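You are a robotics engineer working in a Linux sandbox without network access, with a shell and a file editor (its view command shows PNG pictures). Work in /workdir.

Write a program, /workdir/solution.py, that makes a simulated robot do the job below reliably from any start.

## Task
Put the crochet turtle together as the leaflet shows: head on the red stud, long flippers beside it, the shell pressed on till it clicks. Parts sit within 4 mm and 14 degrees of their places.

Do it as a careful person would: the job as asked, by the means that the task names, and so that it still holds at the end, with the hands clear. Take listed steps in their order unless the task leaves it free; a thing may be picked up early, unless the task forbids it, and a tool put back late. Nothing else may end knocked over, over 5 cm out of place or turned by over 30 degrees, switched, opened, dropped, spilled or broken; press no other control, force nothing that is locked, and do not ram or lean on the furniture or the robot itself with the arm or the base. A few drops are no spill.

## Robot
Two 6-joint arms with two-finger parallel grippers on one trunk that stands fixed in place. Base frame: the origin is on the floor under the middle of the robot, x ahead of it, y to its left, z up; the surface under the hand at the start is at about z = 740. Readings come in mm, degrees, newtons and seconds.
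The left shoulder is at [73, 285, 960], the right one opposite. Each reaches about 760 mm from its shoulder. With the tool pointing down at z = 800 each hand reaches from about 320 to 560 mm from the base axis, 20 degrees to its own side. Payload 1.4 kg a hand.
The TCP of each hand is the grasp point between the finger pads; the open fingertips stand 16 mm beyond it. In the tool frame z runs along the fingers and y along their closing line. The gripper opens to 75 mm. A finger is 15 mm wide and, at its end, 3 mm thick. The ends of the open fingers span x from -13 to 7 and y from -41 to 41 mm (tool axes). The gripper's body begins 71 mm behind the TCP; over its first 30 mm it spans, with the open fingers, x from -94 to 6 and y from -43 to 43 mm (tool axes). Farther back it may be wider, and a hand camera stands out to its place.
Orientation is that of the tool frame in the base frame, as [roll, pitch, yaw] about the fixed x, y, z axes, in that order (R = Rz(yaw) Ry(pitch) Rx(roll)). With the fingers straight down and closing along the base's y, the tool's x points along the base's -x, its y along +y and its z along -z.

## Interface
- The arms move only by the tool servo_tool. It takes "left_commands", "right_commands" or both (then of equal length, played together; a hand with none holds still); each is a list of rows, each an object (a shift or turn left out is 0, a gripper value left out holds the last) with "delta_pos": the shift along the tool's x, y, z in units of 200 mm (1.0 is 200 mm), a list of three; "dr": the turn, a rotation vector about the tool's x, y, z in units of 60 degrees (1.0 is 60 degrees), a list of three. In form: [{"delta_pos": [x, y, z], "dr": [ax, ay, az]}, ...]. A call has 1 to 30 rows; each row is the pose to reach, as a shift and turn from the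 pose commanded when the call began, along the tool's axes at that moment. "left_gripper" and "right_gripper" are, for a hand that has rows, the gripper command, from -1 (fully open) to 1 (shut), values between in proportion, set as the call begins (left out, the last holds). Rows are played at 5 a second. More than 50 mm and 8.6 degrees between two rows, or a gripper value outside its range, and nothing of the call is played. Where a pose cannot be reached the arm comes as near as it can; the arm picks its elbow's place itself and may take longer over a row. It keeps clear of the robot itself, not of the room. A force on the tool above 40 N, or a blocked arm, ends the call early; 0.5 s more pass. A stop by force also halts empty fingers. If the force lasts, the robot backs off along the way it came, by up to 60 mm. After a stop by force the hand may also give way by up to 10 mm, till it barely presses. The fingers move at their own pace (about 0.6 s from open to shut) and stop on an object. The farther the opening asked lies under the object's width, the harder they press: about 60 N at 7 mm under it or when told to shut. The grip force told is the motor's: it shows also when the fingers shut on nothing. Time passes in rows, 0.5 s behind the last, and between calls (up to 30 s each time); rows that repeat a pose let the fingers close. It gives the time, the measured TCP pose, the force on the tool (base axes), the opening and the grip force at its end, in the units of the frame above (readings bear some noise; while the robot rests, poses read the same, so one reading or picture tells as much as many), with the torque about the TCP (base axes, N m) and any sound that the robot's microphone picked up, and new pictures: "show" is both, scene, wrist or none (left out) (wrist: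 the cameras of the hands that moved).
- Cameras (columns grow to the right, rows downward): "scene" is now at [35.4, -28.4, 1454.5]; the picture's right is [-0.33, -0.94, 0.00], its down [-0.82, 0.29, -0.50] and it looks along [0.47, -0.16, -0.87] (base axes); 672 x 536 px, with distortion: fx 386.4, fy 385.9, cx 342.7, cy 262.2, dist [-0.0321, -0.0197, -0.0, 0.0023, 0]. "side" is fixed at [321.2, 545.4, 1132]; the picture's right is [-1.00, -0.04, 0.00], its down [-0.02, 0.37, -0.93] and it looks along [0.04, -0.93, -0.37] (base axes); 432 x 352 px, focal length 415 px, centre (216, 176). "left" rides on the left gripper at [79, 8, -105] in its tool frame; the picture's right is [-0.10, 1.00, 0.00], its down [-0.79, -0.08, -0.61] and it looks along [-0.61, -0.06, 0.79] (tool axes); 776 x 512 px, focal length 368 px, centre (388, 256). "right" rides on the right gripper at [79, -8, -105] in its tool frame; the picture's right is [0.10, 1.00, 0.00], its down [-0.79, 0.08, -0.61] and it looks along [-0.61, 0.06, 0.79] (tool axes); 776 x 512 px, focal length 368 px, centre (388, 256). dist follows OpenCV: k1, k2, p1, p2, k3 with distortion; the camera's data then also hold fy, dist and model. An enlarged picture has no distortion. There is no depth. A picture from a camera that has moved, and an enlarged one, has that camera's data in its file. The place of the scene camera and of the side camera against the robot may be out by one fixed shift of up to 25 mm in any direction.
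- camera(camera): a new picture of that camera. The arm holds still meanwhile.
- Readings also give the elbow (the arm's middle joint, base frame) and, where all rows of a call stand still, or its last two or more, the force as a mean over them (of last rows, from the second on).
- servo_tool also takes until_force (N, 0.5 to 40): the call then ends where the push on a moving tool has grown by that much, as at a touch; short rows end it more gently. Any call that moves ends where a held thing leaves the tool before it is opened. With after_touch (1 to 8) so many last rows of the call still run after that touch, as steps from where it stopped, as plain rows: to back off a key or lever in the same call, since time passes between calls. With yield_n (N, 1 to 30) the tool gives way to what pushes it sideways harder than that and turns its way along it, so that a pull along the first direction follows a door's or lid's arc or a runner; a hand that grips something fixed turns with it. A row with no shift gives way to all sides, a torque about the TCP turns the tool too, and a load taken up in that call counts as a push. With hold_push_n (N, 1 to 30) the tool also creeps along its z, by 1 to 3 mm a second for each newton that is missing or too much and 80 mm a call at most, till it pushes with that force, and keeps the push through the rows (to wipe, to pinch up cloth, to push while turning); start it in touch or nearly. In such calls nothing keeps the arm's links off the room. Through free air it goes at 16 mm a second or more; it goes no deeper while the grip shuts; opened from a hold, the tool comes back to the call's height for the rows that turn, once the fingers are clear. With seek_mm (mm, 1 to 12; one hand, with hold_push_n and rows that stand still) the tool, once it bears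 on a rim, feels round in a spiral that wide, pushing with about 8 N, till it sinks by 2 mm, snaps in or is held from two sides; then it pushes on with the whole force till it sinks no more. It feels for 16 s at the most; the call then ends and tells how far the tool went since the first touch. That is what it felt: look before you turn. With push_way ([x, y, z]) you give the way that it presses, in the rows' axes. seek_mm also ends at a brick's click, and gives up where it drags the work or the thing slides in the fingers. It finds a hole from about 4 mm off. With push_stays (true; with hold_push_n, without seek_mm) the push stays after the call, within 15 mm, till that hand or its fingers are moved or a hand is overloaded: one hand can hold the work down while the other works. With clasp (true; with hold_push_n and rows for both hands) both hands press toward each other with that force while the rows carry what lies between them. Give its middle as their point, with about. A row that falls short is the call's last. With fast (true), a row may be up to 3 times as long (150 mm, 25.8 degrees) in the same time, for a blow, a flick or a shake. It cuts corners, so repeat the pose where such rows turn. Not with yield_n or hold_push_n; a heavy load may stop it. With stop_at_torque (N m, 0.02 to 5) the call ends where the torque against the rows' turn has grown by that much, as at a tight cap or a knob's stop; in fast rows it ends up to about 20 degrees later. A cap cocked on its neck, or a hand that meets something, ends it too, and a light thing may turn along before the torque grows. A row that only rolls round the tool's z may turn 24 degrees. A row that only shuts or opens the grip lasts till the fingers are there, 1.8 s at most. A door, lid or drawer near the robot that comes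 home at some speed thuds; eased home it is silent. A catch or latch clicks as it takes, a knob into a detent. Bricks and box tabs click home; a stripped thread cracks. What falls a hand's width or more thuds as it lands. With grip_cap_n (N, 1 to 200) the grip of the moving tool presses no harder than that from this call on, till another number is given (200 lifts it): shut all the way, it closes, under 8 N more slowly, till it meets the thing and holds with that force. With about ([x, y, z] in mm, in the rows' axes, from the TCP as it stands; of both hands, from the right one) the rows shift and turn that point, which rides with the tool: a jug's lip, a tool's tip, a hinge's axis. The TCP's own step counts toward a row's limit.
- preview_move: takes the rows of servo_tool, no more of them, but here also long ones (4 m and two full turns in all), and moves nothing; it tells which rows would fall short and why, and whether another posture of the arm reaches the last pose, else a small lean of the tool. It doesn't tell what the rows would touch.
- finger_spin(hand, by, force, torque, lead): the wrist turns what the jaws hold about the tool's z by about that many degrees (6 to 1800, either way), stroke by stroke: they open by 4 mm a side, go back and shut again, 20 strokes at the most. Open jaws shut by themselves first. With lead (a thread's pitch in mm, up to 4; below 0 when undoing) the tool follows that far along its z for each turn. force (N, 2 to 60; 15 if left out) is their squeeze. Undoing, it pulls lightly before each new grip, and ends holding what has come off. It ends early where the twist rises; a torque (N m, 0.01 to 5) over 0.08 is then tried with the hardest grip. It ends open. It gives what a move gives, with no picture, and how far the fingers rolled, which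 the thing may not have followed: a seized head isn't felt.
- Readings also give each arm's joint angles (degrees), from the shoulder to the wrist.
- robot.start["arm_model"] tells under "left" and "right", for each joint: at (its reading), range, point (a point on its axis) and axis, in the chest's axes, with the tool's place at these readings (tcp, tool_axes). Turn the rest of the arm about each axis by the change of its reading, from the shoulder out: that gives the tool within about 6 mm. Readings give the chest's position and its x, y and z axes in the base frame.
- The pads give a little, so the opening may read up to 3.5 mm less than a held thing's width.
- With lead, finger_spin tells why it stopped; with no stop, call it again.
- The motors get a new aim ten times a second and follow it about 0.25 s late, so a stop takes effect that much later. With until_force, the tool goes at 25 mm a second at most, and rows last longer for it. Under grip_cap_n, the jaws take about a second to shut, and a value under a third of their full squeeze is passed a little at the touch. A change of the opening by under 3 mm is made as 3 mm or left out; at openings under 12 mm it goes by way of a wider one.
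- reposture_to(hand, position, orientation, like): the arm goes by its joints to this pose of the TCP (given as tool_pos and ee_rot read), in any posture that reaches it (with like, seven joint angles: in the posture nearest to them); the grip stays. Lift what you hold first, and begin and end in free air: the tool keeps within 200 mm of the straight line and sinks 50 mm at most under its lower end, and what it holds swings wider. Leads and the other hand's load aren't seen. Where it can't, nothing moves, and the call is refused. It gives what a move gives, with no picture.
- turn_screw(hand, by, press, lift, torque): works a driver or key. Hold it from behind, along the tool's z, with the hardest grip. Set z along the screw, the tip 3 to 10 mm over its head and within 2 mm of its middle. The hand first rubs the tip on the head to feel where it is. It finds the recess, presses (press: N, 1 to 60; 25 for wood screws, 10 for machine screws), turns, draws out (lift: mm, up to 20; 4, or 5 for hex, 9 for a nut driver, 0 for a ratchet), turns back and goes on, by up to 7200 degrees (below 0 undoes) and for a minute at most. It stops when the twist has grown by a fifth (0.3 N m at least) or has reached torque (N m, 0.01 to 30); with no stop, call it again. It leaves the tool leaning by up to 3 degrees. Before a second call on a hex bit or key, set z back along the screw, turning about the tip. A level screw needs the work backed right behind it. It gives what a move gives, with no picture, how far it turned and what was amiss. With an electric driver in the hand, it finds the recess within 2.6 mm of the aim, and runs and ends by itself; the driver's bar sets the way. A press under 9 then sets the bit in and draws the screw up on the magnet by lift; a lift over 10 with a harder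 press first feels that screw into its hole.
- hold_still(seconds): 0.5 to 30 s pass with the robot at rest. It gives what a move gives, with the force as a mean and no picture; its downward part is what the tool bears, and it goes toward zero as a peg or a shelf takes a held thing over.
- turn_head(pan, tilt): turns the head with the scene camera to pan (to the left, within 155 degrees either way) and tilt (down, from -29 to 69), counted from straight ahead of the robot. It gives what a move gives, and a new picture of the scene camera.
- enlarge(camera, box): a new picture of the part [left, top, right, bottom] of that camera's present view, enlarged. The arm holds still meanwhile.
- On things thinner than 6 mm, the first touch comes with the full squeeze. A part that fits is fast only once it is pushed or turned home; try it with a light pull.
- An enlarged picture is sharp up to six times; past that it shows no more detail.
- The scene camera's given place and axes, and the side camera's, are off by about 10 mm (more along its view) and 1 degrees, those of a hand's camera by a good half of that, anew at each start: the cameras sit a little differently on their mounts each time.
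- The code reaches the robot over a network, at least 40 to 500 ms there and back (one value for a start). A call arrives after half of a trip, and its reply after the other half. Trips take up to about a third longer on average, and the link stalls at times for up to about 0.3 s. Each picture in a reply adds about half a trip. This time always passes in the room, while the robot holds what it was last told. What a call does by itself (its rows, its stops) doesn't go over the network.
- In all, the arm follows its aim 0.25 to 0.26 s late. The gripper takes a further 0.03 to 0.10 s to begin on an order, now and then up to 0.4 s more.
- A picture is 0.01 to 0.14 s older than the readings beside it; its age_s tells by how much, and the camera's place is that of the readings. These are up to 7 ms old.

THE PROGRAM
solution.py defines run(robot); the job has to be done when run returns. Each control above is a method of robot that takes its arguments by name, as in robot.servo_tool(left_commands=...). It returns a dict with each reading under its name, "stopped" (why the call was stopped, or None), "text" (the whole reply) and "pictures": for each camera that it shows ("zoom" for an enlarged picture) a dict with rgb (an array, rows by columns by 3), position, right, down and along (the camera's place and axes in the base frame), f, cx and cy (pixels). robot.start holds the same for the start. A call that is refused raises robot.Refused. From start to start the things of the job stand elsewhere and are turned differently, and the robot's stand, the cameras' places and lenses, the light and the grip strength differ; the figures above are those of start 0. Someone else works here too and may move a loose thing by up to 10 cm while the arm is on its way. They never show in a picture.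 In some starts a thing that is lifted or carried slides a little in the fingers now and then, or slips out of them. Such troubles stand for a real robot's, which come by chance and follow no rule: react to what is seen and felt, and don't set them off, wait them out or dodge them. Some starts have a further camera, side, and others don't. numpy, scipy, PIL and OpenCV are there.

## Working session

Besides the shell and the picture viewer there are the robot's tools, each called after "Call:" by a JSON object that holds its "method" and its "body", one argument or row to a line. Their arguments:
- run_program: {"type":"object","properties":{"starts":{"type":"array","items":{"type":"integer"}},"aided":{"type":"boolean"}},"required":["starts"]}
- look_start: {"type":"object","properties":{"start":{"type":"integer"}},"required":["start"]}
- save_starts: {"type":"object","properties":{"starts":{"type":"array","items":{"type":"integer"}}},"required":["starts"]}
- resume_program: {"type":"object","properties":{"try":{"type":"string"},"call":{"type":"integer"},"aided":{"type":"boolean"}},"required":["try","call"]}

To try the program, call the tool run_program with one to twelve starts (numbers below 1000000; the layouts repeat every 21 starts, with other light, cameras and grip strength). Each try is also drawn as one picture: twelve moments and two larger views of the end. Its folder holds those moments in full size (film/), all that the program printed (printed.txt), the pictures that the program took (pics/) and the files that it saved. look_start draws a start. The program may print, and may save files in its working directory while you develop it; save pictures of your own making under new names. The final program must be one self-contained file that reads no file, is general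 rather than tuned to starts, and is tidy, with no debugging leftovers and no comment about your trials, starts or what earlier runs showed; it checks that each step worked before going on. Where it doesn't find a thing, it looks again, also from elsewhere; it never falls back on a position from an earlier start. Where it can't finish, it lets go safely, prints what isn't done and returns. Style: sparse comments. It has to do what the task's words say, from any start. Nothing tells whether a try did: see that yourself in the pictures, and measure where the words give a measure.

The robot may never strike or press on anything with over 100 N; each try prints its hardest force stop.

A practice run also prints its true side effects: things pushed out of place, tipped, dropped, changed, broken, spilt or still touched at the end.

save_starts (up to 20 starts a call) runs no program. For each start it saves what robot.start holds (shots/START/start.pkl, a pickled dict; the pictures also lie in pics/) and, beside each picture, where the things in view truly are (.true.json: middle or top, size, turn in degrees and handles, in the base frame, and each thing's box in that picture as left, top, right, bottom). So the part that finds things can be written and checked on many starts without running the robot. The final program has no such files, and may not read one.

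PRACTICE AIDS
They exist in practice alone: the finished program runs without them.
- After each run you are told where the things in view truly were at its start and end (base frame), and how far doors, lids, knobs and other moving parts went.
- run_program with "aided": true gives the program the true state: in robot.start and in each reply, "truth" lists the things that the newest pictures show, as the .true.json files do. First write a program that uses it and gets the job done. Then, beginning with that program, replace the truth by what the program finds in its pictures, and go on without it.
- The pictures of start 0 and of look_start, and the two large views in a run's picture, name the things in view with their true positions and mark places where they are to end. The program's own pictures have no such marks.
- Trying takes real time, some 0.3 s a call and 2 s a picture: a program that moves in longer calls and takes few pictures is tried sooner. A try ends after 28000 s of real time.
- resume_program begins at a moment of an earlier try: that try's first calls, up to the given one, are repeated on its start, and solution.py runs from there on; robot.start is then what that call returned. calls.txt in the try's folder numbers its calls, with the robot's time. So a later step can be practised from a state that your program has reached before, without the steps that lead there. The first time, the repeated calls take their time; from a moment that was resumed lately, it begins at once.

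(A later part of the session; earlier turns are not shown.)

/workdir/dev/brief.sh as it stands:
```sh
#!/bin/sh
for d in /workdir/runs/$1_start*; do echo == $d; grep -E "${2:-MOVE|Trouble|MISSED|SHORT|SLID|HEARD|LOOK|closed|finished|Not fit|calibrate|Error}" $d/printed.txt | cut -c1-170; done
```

Call:
{"method": "run_program", "body": {
  "starts": [66,54,59,60]
}}

```text
start 66: the program ran to its end; ended at 528 s after 370 calls; force stops 0; side effects: none; picture: runs/022_start66/film.png
truly, at the start (base frame, mm): turtle belly middle [421.0, -79.0, 757.0], turned -28.0 degrees; turtle head middle [262.0, -284.0, 758.0], turned 148.0 degrees; turtle tail middle [496.0, 88.0, 748.0], turned -152.0 degrees; long flipper middle [277.0, 176.0, 749.0], turned -143.0 degrees; short flipper middle [391.0, 72.0, 750.0], turned -84.0 degrees; long flipper middle [280.0, -176.0, 749.0], turned -132.0 degrees; short flipper middle [284.0, -37.0, 750.0], turned 25.0 degrees; turtle shell middle [481.0, -351.0, 770.0], turned 179.0 degrees; leaflet middle [678.0, -163.0, 873.0], turned -85.0 degrees; skein middle [365.0, 515.0, 753.0], turned -60.0 degrees
truly, at the end (base frame, mm): turtle belly middle [385.0, -138.0, 757.0], turned -37.0 degrees; turtle head middle [443.0, -180.0, 759.0], turned -36.0 degrees; turtle tail middle [330.0, -97.0, 748.0], turned 143.0 degrees; long flipper middle [384.0, -218.0, 749.0], turned -91.0 degrees; short flipper middle [319.0, -153.0, 750.0], turned -167.0 degrees; long flipper middle [460.0, -113.0, 749.0], turned 18.0 degrees; short flipper middle [380.0, -71.0, 750.0], turned 93.0 degrees; turtle shell middle [385.0, -138.0, 792.0], turned -151.0 degrees; skein middle [365.0, 515.0, 753.0], turned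 -60.0 degrees
truly, parts that move: teal kit box right front ear turns from 90 (shut) to 0 (open) degrees: -0 at the start, -0 to -0 on the way, -0 at the end
7 0.76 [ 0.5  0.4 -0.7  0.1  0.3 -0.8]
[331]  travel right 1 0 20
[333]  sight right shell 0.6 [ 1.  -4.5 -0.1 -0.1  1.3  5.2] z -0.1 tilt 1.3
[335]  sight right shell 0.69 [-0.1 -0.6 -0.4 -0.1 -0.2 -0.3] z -0.5 tilt 1.1
[337]  at grasp [-0.2 -0.3  0.2 -0.2  0.1  0.1] [0.1, -0.1, 0.4]
[338]  gripped 27.0 [ 0.3  0.2  1.4 -0.2  0.2 -0.2]
[340]    load 0.63 [-0.6  0.2  0.4 -0.   0.1  0.1] 27.0
[340]  travel right 5 0 32
[343]    load 0.63 [ 0.1  0.1 -0.1  0.2 -0.2 -0.1] 27.0
[343]   shell 0.75 belly [ 0.2  0.4  0.2  0.1 -0.  -0.1] rel [-1.  -0.8 55.2 -0.3  0.4 66.4]
[346]    load 0.61 [ 0.1  0.1 -0.1  0.2 -0.4 -0.1] 27.0
[346]   shell 0.76 belly [-0.4 -0.1 -0.3 -0.  -0.   0.1] rel [-0.3  0.9 44.5  0.6 -0.9 66.4]
[348]    load 0.63 [-0.1  0.   0.   0.   0.2 -0. ] 27.0
[348]   shell 0.79 belly [ 0.6 -0.4  0.2  0.   0.  -0.1] rel [-0.5  0.5 42.5  0.6 -0.8 66.4]
[348]    step [-0.   0.5 42.5] [-0.3  0.1 -1. ] [1.1, -1.1, 0.8]
[350]    load 0.66 [ 0.1  0.   0.   0.  -0.1  0. ] 27.0
[350]   shell 0.79 belly [-0.1  0.  -0.1  0.  -0.   0.1] rel [-0.5  0.8 39.9  0.7 -0.9 66.4]
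[350]    step [ 0.2  0.7 39.9] [-0.4 -0.6 -1.1] [0.6, 0.4, 0.2]
[352]    load 0.66 [-0.1  0.   0.  -0.   0.3  0. ] 27.0
[352]   shell 0.76 belly [-0.1 -0.1  0.2 -0.   0.  -0. ] rel [-1.  -0.3 36.7  0.4 -0.6 66.5]
[352]    step [-0.9  0.2 36.7] [ 0.4 -0.9 -0.8] [-0.4, -1.0, 0.0]
[354]    load 0.66 [ 0.   0.  -0.   0.  -0.1  0.3] 27.0
[354]   shell 0.79 belly [ 0.4 -0.2 -0.2 -0.   0.  -0. ] rel [-0.7  0.3 33.9  0.6 -0.7 66.8]
[354]    step [-0.3  0.6 33.9] [ 0.5 -1.  -0.7] [-0.7, 0.3, 0.8]
[356]    load 0.68 [-0.   0.   0.  -0.   0.   0.1] 27.0
[356]   shell 0.79 belly [ 0.2 -0.  -0.2  0.1  0.  -0.1] rel [-0.4  0.4 32.3  0.5 -0.8 67.1]
[356]    step [ 0.1  0.3 32.3] [ 0.3 -1.2 -1.6] [0.2, 0.3, 1.6]
[358]    load 0.65 [ 0.  -0.  -0.   0.1 -0.1  0. ] 27.0
[358]   shell 0.79 belly [ 0.4 -0.3  0.2  0.  -0.  -0. ] rel [-0.3  0.5 29.1  0.6 -0.9 67.1]
[358]    step [ 0.2  0.4 29.1] [ 0.1 -1.  -1.4] [0.1, 0.4, 1.4]
[359]   press [ 0.  -0.4 25.2] [-0.3, 1.0, 0.5] False
[360]   press [ 0.1 -0.1 24.4] [0.2, -0.1, 2.3] False
[361]   press [-0.5  1.4 23.2] [3.6, 1.2, 4.4] False
[362]   press [-0.  -0.2 22.8] [1.2, 1.6, 8.3] False
[363]   press [-0.  -0.3 22.5] [0.6, 1.1, 12.2] False
[364]   press [-0.2  0.2 22.3] [1.5, 1.5, 12.3] False
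[365] HEARD snap
[365]   press [ 1.   0.7 21.2] [0.9, 0.4, 14.7] True
[369]  closed 0.65 0.71 [-0.3 -1.2 23.4 -0.5  1.  66.7]
[369]  travel right 1 0 31
The turtle is finished.

start 54: the program ran to its end; ended at 699 s after 392 calls; force stops 0; side effects: none; picture: runs/022_start54/film.png
truly, at the start (base frame, mm): turtle belly middle [412.0, -49.0, 757.0], turned -71.0 degrees; turtle head middle [249.0, -235.0, 758.0], turned 37.0 degrees; turtle tail middle [463.0, 189.0, 748.0], turned -8.0 degrees; long flipper middle [379.0, 231.0, 749.0], turned -83.0 degrees; short flipper middle [492.0, 95.0, 750.0], turned 142.0 degrees; long flipper middle [351.0, -262.0, 749.0], turned -73.0 degrees; short flipper middle [275.0, 66.0, 750.0], turned 172.0 degrees; turtle shell middle [481.0, -290.0, 770.0], turned 106.0 degrees; leaflet middle [689.0, -80.0, 873.0], turned -90.0 degrees; leaflet middle [689.0, 380.0, 873.0], turned -90.0 degrees; skein middle [365.0, 565.0, 753.0], turned -60.0 degrees; skein middle [445.0, 565.0, 753.0], turned -20.0 degrees
truly, at the end (base frame, mm): turtle belly middle [395.0, -45.0, 757.0], turned -75.0 degrees; turtle head middle [413.0, -114.0, 759.0], turned -76.0 degrees; turtle tail middle [378.0, 20.0, 748.0], turned 105.0 degrees; long flipper middle [344.0, -106.0, 749.0], turned -130.0 degrees; short flipper middle [434.0, 9.0, 750.0], turned 55.0 degrees; long flipper middle [470.0, -73.0, 749.0], turned -20.0 degrees; short flipper middle [335.0, -16.0, 750.0], turned 154.0 degrees; turtle shell middle [395.0, -45.0, 792.0], turned 146.0 degrees
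truly, parts that move: teal kit box right side turns from 90 (shut) to 0 (open) degrees: 0 at the start, 0 to 0 on the way, 0 at the end; teal kit box right front ear turns from 90 (shut) to 0 (open) degrees: -0 at the start, -0 to -0 on the way, -0 at the end
-0.1 -0.2 -0.6 -0.1 -0.1 -0.4] z -0.9 tilt 0.9
[356]  at grasp [-0.4  0.1  0.2 -0.1 -0.4  0.3] [0.7, 1.2, 0.3]
[357]  gripped 26.2 [ 0.5 -0.7  1.5 -0.1 -0.2  0.3]
[359]    load 0.65 [-1.2 -0.5  0.2  0.   0.2 -0. ] 26.2
[359]  travel right 5 0 25
[362]    load 0.61 [ 0.1 -0.   0.   0.1 -0.2  0.1] 26.2
[362]   shell 0.74 belly [ 0.2  0.   0.6  0.  -0.1  0. ] rel [  1.8  -1.7  54.3  -0.3   0.1 114.7]
[368]    load 0.63 [-0.   0.1  0.   0.1  0.   0.1] 26.2
[368]   shell 0.76 belly [ 1.1  0.3 -0.1 -0.1 -0.  -0.2] rel [ -1.3  -0.6  41.6  -0.   -0.  115.1]
[370]    load 0.61 [-0.   0.   0.   0.  -0.   0.2] 26.2
[370]   shell 0.74 belly [ 0.6  0.6  0.1 -0.  -0.1 -0.2] rel [ -1.4  -0.   41.2   0.3  -0.1 115.3]
[370]    step [-0.3  1.2 41.2] [-0.3 -0.7 -2.5] [3.0, 2.7, -0.1]
[372]    load 0.6 [ 0.   0.  -0.  -0.   0.1  0.1] 26.2
[372]   shell 0.75 belly [-0.6  0.4  0.2  0.1  0.1  0.1] rel [ -1.   -0.6  38.5   0.2  -0.1 115.4]
[372]    step [-0.8  0.7 38.5] [ 0.3 -2.  -2.8] [5.9, 4.7, -0.7]
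[374]    load 0.62 [ 0.   0.   0.   0.  -0.   0.2] 26.2
[374]   shell 0.69 belly [ 0.9 -0.5 -0.7 -0.   0.  -0.1] rel [ -0.5  -0.2  38.5   0.1  -0.1 115.7]
[374]    step [-0.3  0.2 38.5] [ 0.8 -1.3 -2.6] [-1.1, -1.1, 0.3]
[376]    load 0.64 [-0.  -0.  -0.1  0.   0.  -0.1] 26.2
[376]   shell 0.73 belly [-0.4 -0.1 -0.1 -0.  -0.1 -0. ] rel [ -0.4   1.6  37.7   0.5  -0.3 115.6]
[376]    step [ 1.5  0.7 37.7] [-0.3 -2.3 -4.6] [-0.8, -0.1, 0.0]
[378]    load 0.59 [ 0.   0.   0.  -0.  -0.   0.2] 26.2
[378]   shell 0.71 belly [ 0.2 -0.2  0.3 -0.1  0.   0.1] rel [  0.7  -1.6  33.9   0.   -0.1 115.7]
[378]    step [-1.2 -1.2 33.9] [ 0.8 -1.1 -1.5] [1.7, 2.2, -0.1]
[380]    load 0.59 [-0.  -0.  -0.   0.  -0.  -0.2] 26.2
[380]   shell 0.72 belly [-0.2 -0.1 -0.2  0.1 -0.  -0. ] rel [  0.6  -0.8  33.3   0.1  -0.1 115.6]
[380]    step [-0.6 -0.9 33.3] [ 1.5 -0.3 -3.5] [-1.6, -2.1, 0.4]
[382]    load 0.62 [-0.   0.  -0.   0.   0.1  0.1] 26.2
[382]   shell 0.65 belly [ 0.1  0.2  0.  -0.   0.1  0. ] rel [  0.3  -0.4  29.9  -0.   -0.  115.6]
[382]    step [-0.2 -0.6 29.9] [ 1.4  0.1 -2.9] [-1.6, -1.2, 0.0]
[383]   press [ 0.3 -0.  27.5] [-0.2, 0.8, 1.2] False
[384]   press [-0.   0.2 24. ] [-0.1, -0.5, -0.1] False
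[385]   press [ 0.2  0.3 23. ] [-0.6, -0.7, 2.5] False
[386]   press [ 0.3  0.4 22.6] [-0.3, 0.6, 5.6] False
[387] HEARD snap
[387]   press [-0.2 -0.1 21.5] [1.8, 1.6, 7.8] True
[391]  closed 0.60 0.70 [  0.7  -0.6  23.    0.5   0.1 109.2]
[391]  travel right 1 0 32
The turtle is finished.

start 59: the program ran to its end; ended at 609 s after 420 calls; force stops 0; side effects: none; picture: runs/022_start59/film.png
truly, at the start (base frame, mm): turtle belly middle [535.0, -23.0, 757.0], turned -88.0 degrees; turtle head middle [462.0, -151.0, 758.0], turned 18.0 degrees; turtle tail middle [570.0, 193.0, 748.0], turned 44.0 degrees; long flipper middle [342.0, 189.0, 749.0], turned 114.0 degrees; short flipper middle [433.0, 60.0, 750.0], turned -72.0 degrees; long flipper middle [375.0, -257.0, 749.0], turned 80.0 degrees; short flipper middle [336.0, -45.0, 750.0], turned 133.0 degrees; turtle shell middle [553.0, -332.0, 770.0], turned 179.0 degrees; skein middle [415.0, 565.0, 753.0], turned -60.0 degrees; leaflet middle [739.0, 380.0, 873.0], turned -90.0 degrees; skein middle [495.0, 565.0, 753.0], turned -20.0 degrees
truly, at the end (base frame, mm): turtle belly middle [382.0, -30.0, 757.0], turned -81.0 degrees; turtle head middle [393.0, -100.0, 759.0], turned -81.0 degrees; turtle tail middle [371.0, 37.0, 748.0], turned 99.0 degrees; long flipper middle [326.0, -86.0, 749.0], turned -135.0 degrees; short flipper middle [425.0, 21.0, 750.0], turned 48.0 degrees; long flipper middle [453.0, -66.0, 749.0], turned -27.0 degrees; short flipper middle [324.0, 4.0, 750.0], turned 150.0 degrees; turtle shell middle [382.0, -30.0, 792.0], turned -161.0 degrees

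[384]  inspect ('long', 54) 0.70 0.73 [-0.6  0.1 -0.9 -0.2 -0.5 -0.6]
[384]  inspect ('long', -54) 0.70 0.92 [-0.   0.5 -0.9 -0.4  0.6 -0.9]
[384]  inspect ('short', 130) 0.70 0.88 [ 0.6  0.2 -0.8  0.3 -0.9 -0.2]
[384]  inspect ('short', -130) 0.70 0.76 [-0.5  0.4 -0.8  0.5 -0.7  0.9]
[384]  inspect ('tail', 180) 0.70 0.83 [ 0.4  0.2 -0.4  0.3 -0.  -0.3]
[384]  travel right 1 0 21
[386]  sight right shell 0.67 [ 2.4 -2.8 -0.3 -0.5  1.1 -6.5] z -0.3 tilt 1.2
[388]  sight right shell 0.71 [ 0.3 -0.5 -0.7 -0.1 -0.   0.1] z -0.9 tilt 1.2
[391]  at grasp [ 0.2 -0.1 -0.1  0.  -0.3 -0. ] [0.1, 0.6, 0.2]
[392]  gripped 26.6 [ 0.2 -0.1  0.4 -0.  -0.2 -0. ]
[394]    load 0.71 [-0.1 -0.   0.1  0.2 -0.3  0.1] 26.6
[394]  travel right 5 0 25
[397]    load 0.62 [ 0.2  0.1 -0.1  0.2 -0.4 -0.1] 26.6
[397]   shell 0.74 belly [ 0.3  0.7  0.1  0.1  0.  -0. ] rel [  0.7  -3.3  52.9  -0.2   0.2 100.5]
[401]    load 0.64 [ 0.   0.  -0.1  0.  -0.2 -0.1] 26.6
[401]   shell 0.71 belly [ 0.3 -0.4 -0.2 -0.  -0.1  0. ] rel [ -0.9   0.8  41.9   0.7  -0.8 100.9]
[403]    load 0.67 [-0.  -0.   0.  -0.1  0.1  0.1] 26.6
[403]   shell 0.76 belly [ 0.3  0.4  0.2 -0.  -0.  -0.1] rel [ -0.9   0.9  40.2   0.7  -0.8 100.9]
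[403]    step [ 0.8  0.9 40.2] [-1.2 -0.7 -1.2] [-0.3, 1.1, 0.0]
[405]    load 0.63 [ 0.   0.  -0.   0.1 -0.1  0. ] 26.6
[405]   shell 0.72 belly [-0.  -0.1 -0.   0.   0.  -0. ] rel [ -0.6   0.4  38.7   0.7  -0.8 100.9]
[405]    step [ 0.3  0.6 38.7] [-1.4 -1.3 -0.2] [0.5, 0.6, -0.6]
[407]    load 0.61 [-0.1 -0.1  0.  -0.2  0.3  0. ] 26.6
[407]   shell 0.75 belly [ 0.3 -0.  -0.2 -0.1 -0.   0. ] rel [  0.7  -1.8  34.9   0.1  -0.7 101. ]
[407]    step [-1.6 -1.  34.9] [-0.2 -0.3  1.1] [-0.2, -0.6, 0.2]
[409]    load 0.64 [ 0.1  0.  -0.   0.1 -0.2 -0.1] 26.6
[409]   shell 0.74 belly [ 0.6  0.4  0.2 -0.   0.  -0.1] rel [  0.1  -0.9  33.2   0.4  -0.7 100.9]
[409]    step [-0.8 -0.3 33.2] [ 0.2  0.6 -0.2] [-2.0, -2.5, -0.1]
[411]    load 0.64 [-0.   0.   0.  -0.   0.   0.3] 26.6
[411]   shell 0.77 belly [-0.3 -0.4 -0.1 -0.  -0.  -0. ] rel [ -0.2  -0.3  30.5   0.4  -0.7 101.2]
[411]    step [-0.2  0.1 30.5] [ 0.8  0.2 -0.1] [-0.9, -0.8, -0.3]
[412]   press [ 0.2  0.4 27.7] [-0.3, 0.5, -0.2] False
[413]   press [ 0.4  0.2 23.8] [-0.1, 0.9, 2.5] False
[414]   press [ 0.3  0.2 23.1] [1.1, -0.2, 3.5] False
[415] HEARD snap
[415]   press [ 0.1  0.2 22.4] [3.1, 1.8, 5.3] True
[419]  closed 0.64 0.62 [  0.6  -0.8  22.9  -0.2   0.1 101.2]
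[419]  travel right 1 0 33
The turtle is finished.

start 60: the program ran to its end; ended at 657 s after 399 calls; force stops 0; side effects: none; picture: runs/022_start60/film.png
truly, at the start (base frame, mm): turtle belly middle [324.0, -238.0, 757.0], turned -10.0 degrees; turtle head middle [336.0, -372.0, 758.0], turned 35.0 degrees; turtle tail middle [424.0, -108.0, 748.0], turned -81.0 degrees; long flipper middle [376.0, 8.0, 749.0], turned -86.0 degrees; short flipper middle [570.0, 37.0, 750.0], turned 27.0 degrees; long flipper middle [535.0, -300.0, 749.0], turned 75.0 degrees; short flipper middle [510.0, -123.0, 750.0], turned 148.0 degrees; turtle shell middle [491.0, -431.0, 770.0], turned 177.0 degrees; leaflet middle [741.0, -287.0, 873.0], turned -91.0 degrees
truly, at the end (base frame, mm): turtle belly middle [381.0, -168.0, 757.0], turned 126.0 degrees; turtle head middle [339.0, -110.0, 759.0], turned 126.0 degrees; turtle tail middle [420.0, -223.0, 748.0], turned -55.0 degrees; long flipper middle [300.0, -167.0, 749.0], turned 179.0 degrees; short flipper middle [448.0, -173.0, 750.0], turned -4.0 degrees; long flipper middle [406.0, -92.0, 749.0], turned 71.0 degrees; short flipper middle [364.0, -234.0, 750.0], turned -104.0 degrees; turtle shell middle [381.0, -168.0, 792.0], turned 178.0 degrees; skein middle [415.0, 415.0, 753.0], turned -60.0 degrees; skein middle [495.0, 415.0, 753.0], turned -20.0 degrees; teal kit box right front ear middle [354.0, 510.0, 741.0], turned to -0.0 degrees (shut 90.0, open 0.0)
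truly, parts that move: teal kit box right front ear turns from 90 (shut) to 0 (open) degrees: -0 at the start, -0 to -0 on the way, -0 at the end; teal kit box right side turns from 90 (shut) to 0 (open) degrees: 0 at the start, 0 to 0 on the way, 0 at the end
.4 -0.6 -0.4 -0.6 -0.5]
[360]  inspect ('tail', 180) 0.66 0.78 [ 0.2 -0.3  0.2 -0.6  0.3 -0.1]
[360]  travel right 1 0 19
[362]  sight right shell 0.6 [ 2.7 -1.4 -0.  -0.4  0.8  7.1] z -0.0 tilt 0.9
[364]  sight right shell 0.68 [-1.2  0.3 -0.6 -0.1  0.5  1. ] z -0.6 tilt 1.4
[366]  at grasp [ 0.6  0.3  0.1 -0.1  0.2 -0. ] [-0.4, 0.3, 0.4]
[367]  gripped 26.6 [ 0.5  0.2  0.  -0.   0.2 -0.1]
[369]    load 0.65 [-0.1  0.3  0.2  0.2 -0.2  0. ] 26.6
[369]  travel right 3 0 36
[372]    load 0.62 [ 0.4  0.2 -0.2  0.4 -0.7 -0.1] 26.6
[372]   shell 0.75 belly [-0.1 -0.1  0.4  0.1  0.1  0. ] rel [   0.7    0.2   54.8   -0.    -0.1 -126.2]
[378]    load 0.64 [-0.  -0.  -0.  -0.   0.   0.1] 26.6
[378]   shell 0.75 belly [-1.6  0.4  0.1 -0.1 -0.  -0.2] rel [   1.3   -0.7   42.4   -0.6   -0.6 -126.5]
[380]    load 0.63 [ 0.  0. -0.  0. -0.  0.] 26.6
[380]   shell 0.74 belly [ 0.2  0.3 -0.2  0.1 -0.   0. ] rel [   1.2   -0.9   41.    -0.8   -0.8 -126.5]
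[380]    step [ 0.1  1.2 41. ] [ 0.4 -1.2 -1.2] [-0.1, -0.1, 0.2]
[382]    load 0.63 [-0.  -0.   0.   0.   0.   0.1] 26.6
[382]   shell 0.74 belly [ 0.2  0.3  0.   0.1 -0.   0. ] rel [   0.4   -0.7   41.    -0.7   -0.8 -126.4]
[382]    step [ 0.4  0.5 41. ] [ 0.2 -1.7 -1.7] [-0.8, -0.3, 1.0]
[384]    load 0.64 [ 0.   0.  -0.   0.  -0.1 -0.1] 26.6
[384]   shell 0.75 belly [-0.  -0.1 -0.1  0.  -0.   0. ] rel [   0.3   -0.2   38.8   -0.8   -0.8 -126.5]
[384]    step [ 0.1  0.1 38.8] [ 0.1 -1.8 -2.2] [0.1, 0.6, 1.1]
[386]    load 0.62 [-0.   0.   0.  -0.   0.1 -0.1] 26.6
[386]   shell 0.74 belly [ 0.  -0.   0.2 -0.   0.  -0. ] rel [   0.5    1.    34.5   -0.6   -0.6 -126.6]
[386]    step [-1.  -0.4 34.5] [ 0.8 -1.5 -0.9] [0.9, 0.1, 1.0]
[388]    load 0.62 [ 0.  -0.   0.  -0.1  0.  -0.1] 26.6
[388]   shell 0.76 belly [ 0.2 -0.1 -0.   0.  -0.   0. ] rel [   0.1    0.2   31.9   -0.7   -0.6 -126.7]
[388]    step [-0.2 -0.2 31.9] [ 1.1 -1.6 -1. ] [-0.9, -0.2, -0.6]
[390]    load 0.6 [ 0.   0.  -0.   0.1 -0.1  0.1] 26.6
[390]   shell 0.77 belly [ 0.2  0.1 -0.1 -0.   0.  -0. ] rel [  -0.1   -0.6   29.3   -0.8   -0.8 -126.6]
[390]    step [ 0.6  0.1 29.3] [ 0.7 -1.7 -1.2] [1.1, 0.9, 0.0]
[391]   press [-0.  -0.  25.2] [-0.6, -1.5, 0.1] False
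[392]   press [ 0.5  0.2 23.7] [-0.1, 0.8, 2.9] False
[393]   press [ 0.3 -0.1 23. ] [-0.2, 1.3, 5.2] False
[394] HEARD snap
[394]   press [ 0.1 -0.  21.9] [1.0, 0.7, 6.4] True
[398]  closed 0.60 0.73 [   0.4    0.9   23.2    0.1    0.8 -120.2]
[398]  travel right 1 0 32
The turtle is finished.
```

```bash
cd /workdir && dev/brief.sh 022 'MOVE|Trouble|MISSED|SHORT|SLID|LOOK|anchor|roomiest' | cut -c1-150; ls runs/021_start66/pics | head -30; cat dev/util.py; cat runs/021_start66/pics/$(ls runs/021_start66/pics | grep json | sed -n 8p)
```

```text
== /workdir/runs/022_start54
[12] anchor [-10.8  20.1   4.2]
[14] MOVE left belly (120, 0, 0) [388. -40.] -80 None
[39] MOVE right head (0, 0, 0) [392.8 -41.6] -75 ('head', 0)
[75] MOVE right long (0, 0, 0) [391.6 -41.3] -74 ('long', 54)
[112] MOVE left long (0, 0, 0) [390.5 -41.1] -75 ('long', -54)
[154] MOVE left short (180, 0, 0) [359. 106.] 60 None
[174] MOVE left short (0, 0, 0) [400.6 -46.1] -75 ('short', 130)
[216] MOVE left short (180, 0, 0) [340. 102.] 150 None
[237] MOVE right short (0, 0, 0) [404.7 -47.5] -75 ('short', -130)
[284] MOVE left tail (0, 0, 0) [286. 129.] -30 None
[304] MOVE right tail (0, 0, 0) [402.4 -45.8] -75 ('tail', 180)
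[344] MOVE right shell (0, 0, 0) [398.  -43.8] 40 shell
== /workdir/runs/022_start59
[12] anchor [-12.8  -3.7  -6.2]
[14] MOVE left short (180, 0, 0) [470. 124.] 90 None
[36] MOVE right belly (120, -15, 0) [372. -20.] -80 None
[60] MOVE right head (0, 0, 0) [372.3 -19.5] -81 ('head', 0)
[94] MOVE right long (0, 0, 0) [373.1 -20.5] -81 ('long', 54)
[134] MOVE left long (180, 0, 0) [349. 143.] 60 None
[152] MOVE left long (0, 0, 0) [374.7 -23.8] -81 ('long', -54)
[195] MOVE left short (0, 0, 0) [374.  -25.5] -81 ('short', 130)
[230] MOVE left short (0, 0, 0) [272. 137.] -30 None
[253] MOVE right short (0, 0, 0) [373.7 -27.2] -81 ('short', -130)
[294] MOVE left tail (0, -15, 0) [272.  62.] 60 None
[303]    SLID 0.86 [ 1.9 -0.6 -0.6  2.4 -2.2 -3.3] 19.8
[314] MOVE right tail (0, 0, 0) [372.6 -27.6] -81 ('tail', 180)
[359] MOVE right shell (0, -15, 0) [ 472. -213.] 0 None
[380] MOVE right shell (20, 0, 0) [374.2 -26.4] 20 shell
== /workdir/runs/022_start60
[12] anchor [ 16.9   7.  -13.4]
[14] MOVE right tail (0, 0, 0) [474. -40.] 120 None
Trouble: the tail isn't where it was seen
[19] MOVE right tail (180, 0, 0) [474. -40.] 120 None
[42] MOVE right belly (0, 0, 0) [ 376. -160.] 128 None
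[61] MOVE right head (0, 0, 0) [ 375.7 -161.7] 126 ('head', 0)
[98] MOVE left long (0, 0, 0) [ 375.8 -162.1] 126 ('long', 54)
[146] MOVE right long (0, 0, 0) [ 376.9 -162.5] 126 ('long', -54)
[181] MOVE right short (180, 0, 0) [ 524. -215.] -90 None
[200] MOVE right short (0, 0, 0) [ 376.7 -161.1] 126 ('short', 130)
[238] MOVE left short (0, -30, 0) [324. -13.] 30 None
Trouble: the short flipper isn't where it was seen
[248] MOVE left short (0, -15, -12) [328. -17.] 30 None
Trouble: the short flipper isn't where it was seen
[257] MOVE left short (0, -30, -12) [332. -17.] 30 None
[279] MOVE right short (0, 0, 0) [ 388.9 -169.3] 126 ('short', -130)
[322] MOVE right tail (0, 0, 0) [ 384.7 -170.5] 126 ('tail', 180)
[356] MOVE right shell (20, 0, 0) [ 381.9 -167.5] 0 shell
== /workdir/runs/022_start66
[12] anchor [-19.  -37.6  14.7]
[14] MOVE right long (180, 0, 0) [ 534. -169.] -90 None
[35] MOVE right belly (0, 0, 0) [ 384. -140.] -40 None
[57] MOVE right head (180, 0, 0) [ 309. -269.] -90 None
[77] MOVE right head (0, 0, 0) [ 387.6 -140. ] -37 ('head', 0)
[109] MOVE right long (0, 0, 0) [ 388.9 -141. ] -36 ('long', 54)
[142] MOVE left long (180, 0, 0) [311.  56.] 120 None
[161] MOVE right long (0, 0, 0) [ 387.8 -140.9] -36 ('long', -54)
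[197] MOVE right short (0, 0, 0) [ 387.3 -139.9] -36 ('short', 130)
[232] MOVE left short (0, 0, 0) [ 387.3 -139.1] -36 ('short', -130)
[270] MOVE left tail (180, 0, 0) [461.  31.] 150 None
[290] MOVE right tail (0, 0, 0) [ 388.4 -139.7] -36 ('tail', 180)
[327] MOVE right shell (0, 0, 0) [ 387.5 -139.3] 30 shell
000_left.json
000_left.png
000_right.json
000_right.png
000_scene.json
000_scene.png
000_side.json
000_side.png
004_zoom.json
004_zoom.png
005_zoom.json
005_zoom.png
006_scene.json
006_scene.png
007_zoom.json
007_zoom.png
008_zoom.json
008_zoom.png
011_zoom.json
011_zoom.png
013_zoom.json
013_zoom.png
014_zoom.json
014_zoom.png
016_zoom.json
016_zoom.png
017_zoom.json
017_zoom.png
020_zoom.json
020_zoom.png
import pickle, cv2, numpy as np, glob
def load(run,st='*'):
    p=glob.glob(f'/workdir/runs/{int(run):03d}_start{st}/log.pkl')[0]; out=[]
    with open(p,'rb') as f:
        while True:
            try: out.append(pickle.load(f))
            except EOFError: break
    return out
def pic(o,c=None):
    if c is None: c=list(o['pictures'])[0]
    p=dict(o['pictures'][c]); p['rgb']=cv2.imdecode(p.pop('jpg'),1)[...,::-1].copy(); return p
def sheet(ims,path,cols=4,w=388,labels=None):
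    out=[]
    for i,im in enumerate(ims):
        h=int(w*512/776); a=cv2.resize(np.ascontiguousarray(im[...,::-1]),(w,h),interpolation=cv2.INTER_AREA)
        if labels: cv2.putText(a,str(labels[i]),(3,14),0,.5,(0,255,255),1)
        out.append(a)
    while len(out)%cols: out.append(np.zeros_like(out[0]))
    cv2.imwrite(path,np.vstack([np.hstack(out[i:i+cols]) for i in range(0,len(out),cols)]))
{"position": [39.2, -15.1, 1454.7], "right": [-0.1736, -0.9848, 0.0], "down": [-0.8536, 0.1505, -0.4987], "along": [0.4911, -0.0866, -0.8668], "f": 803.2, "cx": 24.6, "cy": 267.0, "age_s": 0.028}
```

```bash
cd /workdir && grep -h "anchor" runs/01[2-9]*/printed.txt runs/02*/printed.txt | sed 's/.*anchor \[//; s/\]//' | awk '{printf "%.0f ", sqrt($1*$1+$2*$2+$3*$3)}'; echo; awk '{printf "%s:%s ", $1, substr($4,1,3)}' runs/021_start54/calls.txt | cut -c1-1500; ls runs/021_start54/pics | grep png | head -60 | tr '\n' ' '
```

```text
33 13 10 28 17 14 11 21 24 28 13 22 39 21 40 12 15 17 26 15 28 17 19 17 26 15 28 26 20 17 26 15 28 26 20 17 19 28 25 26 15 29 26 23 15 23 45 
1:ser 2:ser 3:enl 4:enl 5:tur 6:enl 7:enl 8:ser 9:enl 10:ser 11:enl 12:enl 13:enl 14:enl 15:ser 16:ser 17:enl 18:ser 19:ser 20:enl 21:enl 22:ser 23:ser 24:enl 25:ser 26:enl 27:ser 28:ser 29:ser 30:ser 31:enl 32:ser 33:ser 34:enl 35:ser 36:ser 37:ser 38:ser 39:ser 40:ser 41:enl 42:enl 43:ser 44:enl 45:ser 46:enl 47:ser 48:ser 49:ser 50:ser 51:ser 52:enl 53:ser 54:ser 55:enl 56:ser 57:ser 58:enl 59:ser 60:enl 61:ser 62:enl 63:ser 64:enl 65:ser 66:enl 67:ser 68:ser 69:ser 70:enl 71:ser 72:ser 73:enl 74:enl 75:ser 76:enl 77:ser 78:enl 79:ser 80:ser 81:ser 82:ser 83:ser 84:ser 85:enl 86:ser 87:ser 88:enl 89:ser 90:ser 91:ser 92:enl 93:ser 94:ser 95:ser 96:ser 97:ser 98:enl 99:enl 100:ser 101:enl 102:ser 103:enl 104:ser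 105:ser 106:ser 107:ser 108:enl 109:ser 110:ser 111:enl 112:ser 113:ser 114:ser 115:ser 116:ser 117:enl 118:ser 119:ser 120:ser 121:enl 122:ser 123:ser 124:ser 125:ser 126:ser 127:tur 128:enl 129:enl 130:ser 131:enl 132:ser 133:enl 134:ser 135:ser 136:ser 137:ser 138:ser 139:enl 140:ser 141:ser 142:enl 143:ser 144:enl 145:ser 146:ser 147:ser 148:enl 149:ser 150:ser 151:ser 152:ser 153:ser 154:enl 155:enl 156:ser 157:enl 158:ser 159:enl 160:ser 161:ser 162:ser 163:ser 164:ser 165:ser 166:enl 167:ser 168:ser 169:ser 170:enl 171:ser 172:ser 173:ser 174:ser 175:ser 176:enl 177:enl 178:ser 179:enl 180:ser 181:enl 182:ser 183:ser 184:ser 185:ser 186:ser 187:enl 188:ser 189:ser 190:enl 191:ser 192:ser 193:enl 194:ser 195:enl 196:ser 197:enl 198:ser 199:enl 200:ser 201:enl 
000_left.png 000_right.png 000_scene.png 000_side.png 004_zoom.png 005_zoom.png 006_scene.png 007_zoom.png 008_zoom.png 011_zoom.png 014_zoom.png 015_zoom.png 016_zoom.png 017_zoom.png 021_zoom.png 025_zoom.png 026_zoom.png 030_zoom.png 032_zoom.png 039_zoom.png 043_zoom.png 052_zoom.png 053_zoom.png 056_zoom.png 058_zoom.png 066_zoom.png 070_zoom.png 073_zoom.png 076_zoom.png 078_zoom.png 080_zoom.png 083_zoom.png 088_zoom.png 092_zoom.png 093_zoom.png 095_zoom.png 098_zoom.png 106_zoom.png 110_zoom.png 115_zoom.png 122_zoom.png 123_zoom.png 125_zoom.png 127_zoom.png 133_zoom.png 137_zoom.png 143_zoom.png 148_zoom.png 155_scene.png 156_zoom.png 157_zoom.png 159_zoom.png 161_zoom.png 168_zoom.png 171_zoom.png 174_zoom.png 178_zoom.png 185_zoom.png 186_zoom.png 188_zoom.png 
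```

View /workdir/runs/021_start54/film.png

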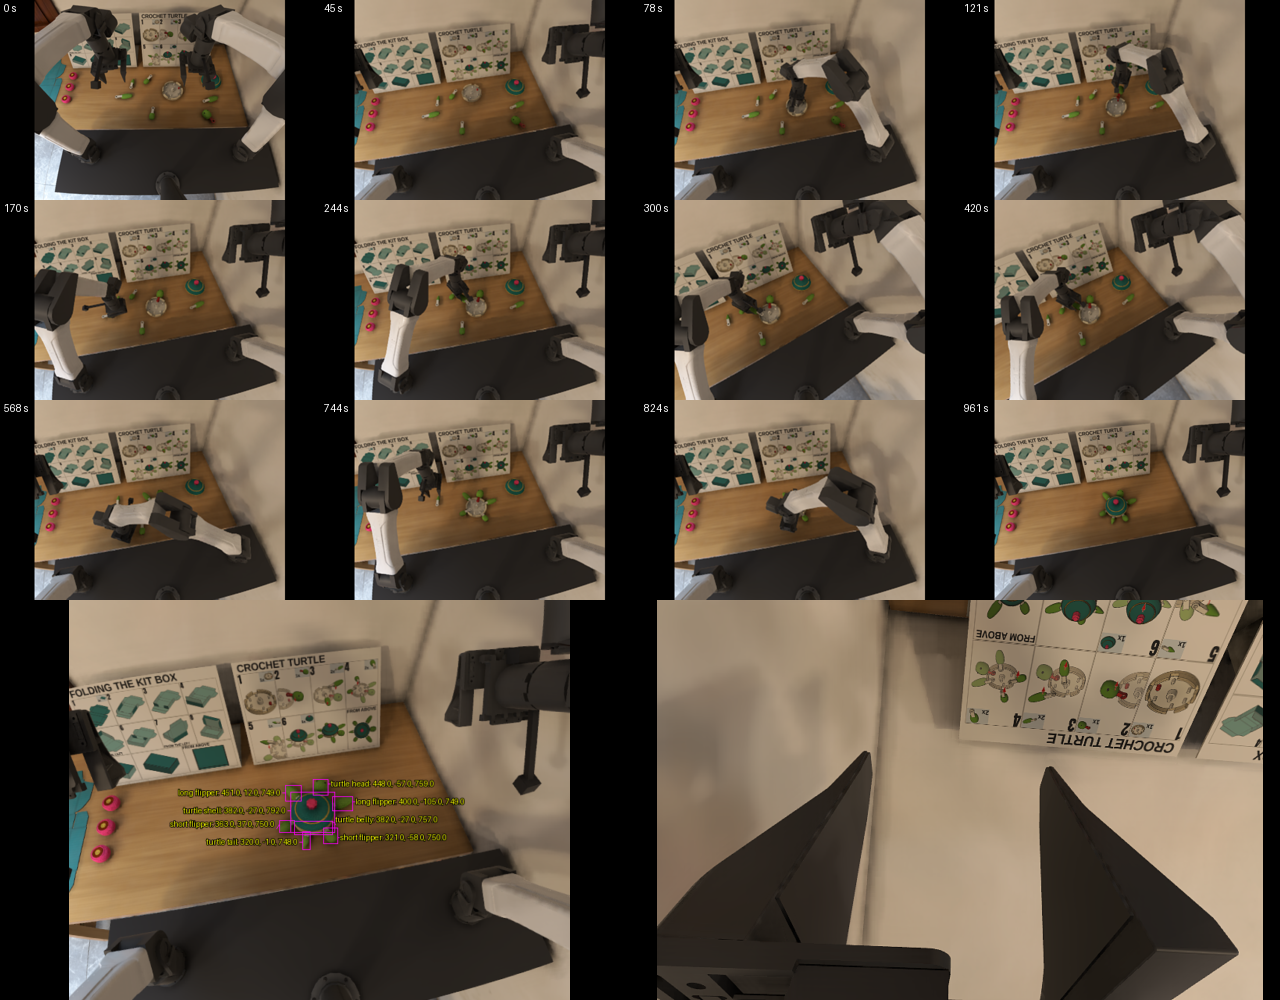

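```bash
cd /workdir; ls; ls src dev runs | head -150; wc -l src/*.py solution.py
```

```text
build.sh
dev
pics
runs
shots
solution.py
src
start0
v
dev:
belly.json
belly.pkl
bl1.py
brief.sh
cal.py
cal2.py
dbg.py
e1.py
e2.py
e3.py
e4.py
e5.py
e6.py
ed.py
eye.py
final_a.py
fingcal.py
finger.json
fitfing.py
fitshape.py
geo.py
hd1.py
hd2.py
hd3.py
hd4.py
hd5.py
hd6.py
hd7.py
head.json
head.pkl
hy2.py
hy3.py
hyst.py
inhand.pkl
inject.py
kin.py
lib.py
limbs.pkl
lin.py
lin2.py
lin3.py
lin4.py
linv.py
long.json
long.pkl
plot.py
q1.py
q2.py
q3.py
q4.py
q5.py
rec.py
replay.py
shapes.py
shell.json
shell.pkl
short.json
short.pkl
short.py
show.py
src_v1
src_v2
src_v3
src_v4
src_v5
src_v6
surv_data.py
sz.py
t_drop.py
t_plan.py
t_surv.py
tables.pkl
tail.json
tail.pkl
thr.py
tune.py
util.py
wound.py
x0.py
z1.py
z2.py

runs:
002_start3
003_start3
004_start12
004_start16
004_start5
005_start12
006_start21
007_start22
007_start23
007_start24
007_start25
007_start26
007_start27
007_start28
007_start29
007_start30
007_start31
008_start32
008_start33
008_start34
008_start35
008_start36
008_start37
008_start38
008_start39
008_start40
009_start33
010_start26
010_start33
011_start33
012_start33
013_start33
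014_start22
014_start24
014_start28
014_start31
015_start20
015_start43
015_start44
015_start46
015_start47
015_start48
016_start41
016_start42
016_start45
016_start49
016_start50
016_start51
017_start22
017_start28
017_start31
017_start53
017_start55
017_start56
018_start22
018_start28
018_start31
018_start33
018_start34
018_start36
019_start22
019_start28
019_start31
019_start33
019_start34
019_start36
   170 src/a_shapes.py
   210 src/b_vision.py
   201 src/c_hand.py
   187 src/d_table.py
   201 src/e_plan.py
   480 src/f_job.py
  1480 solution.py
  2929 total
```

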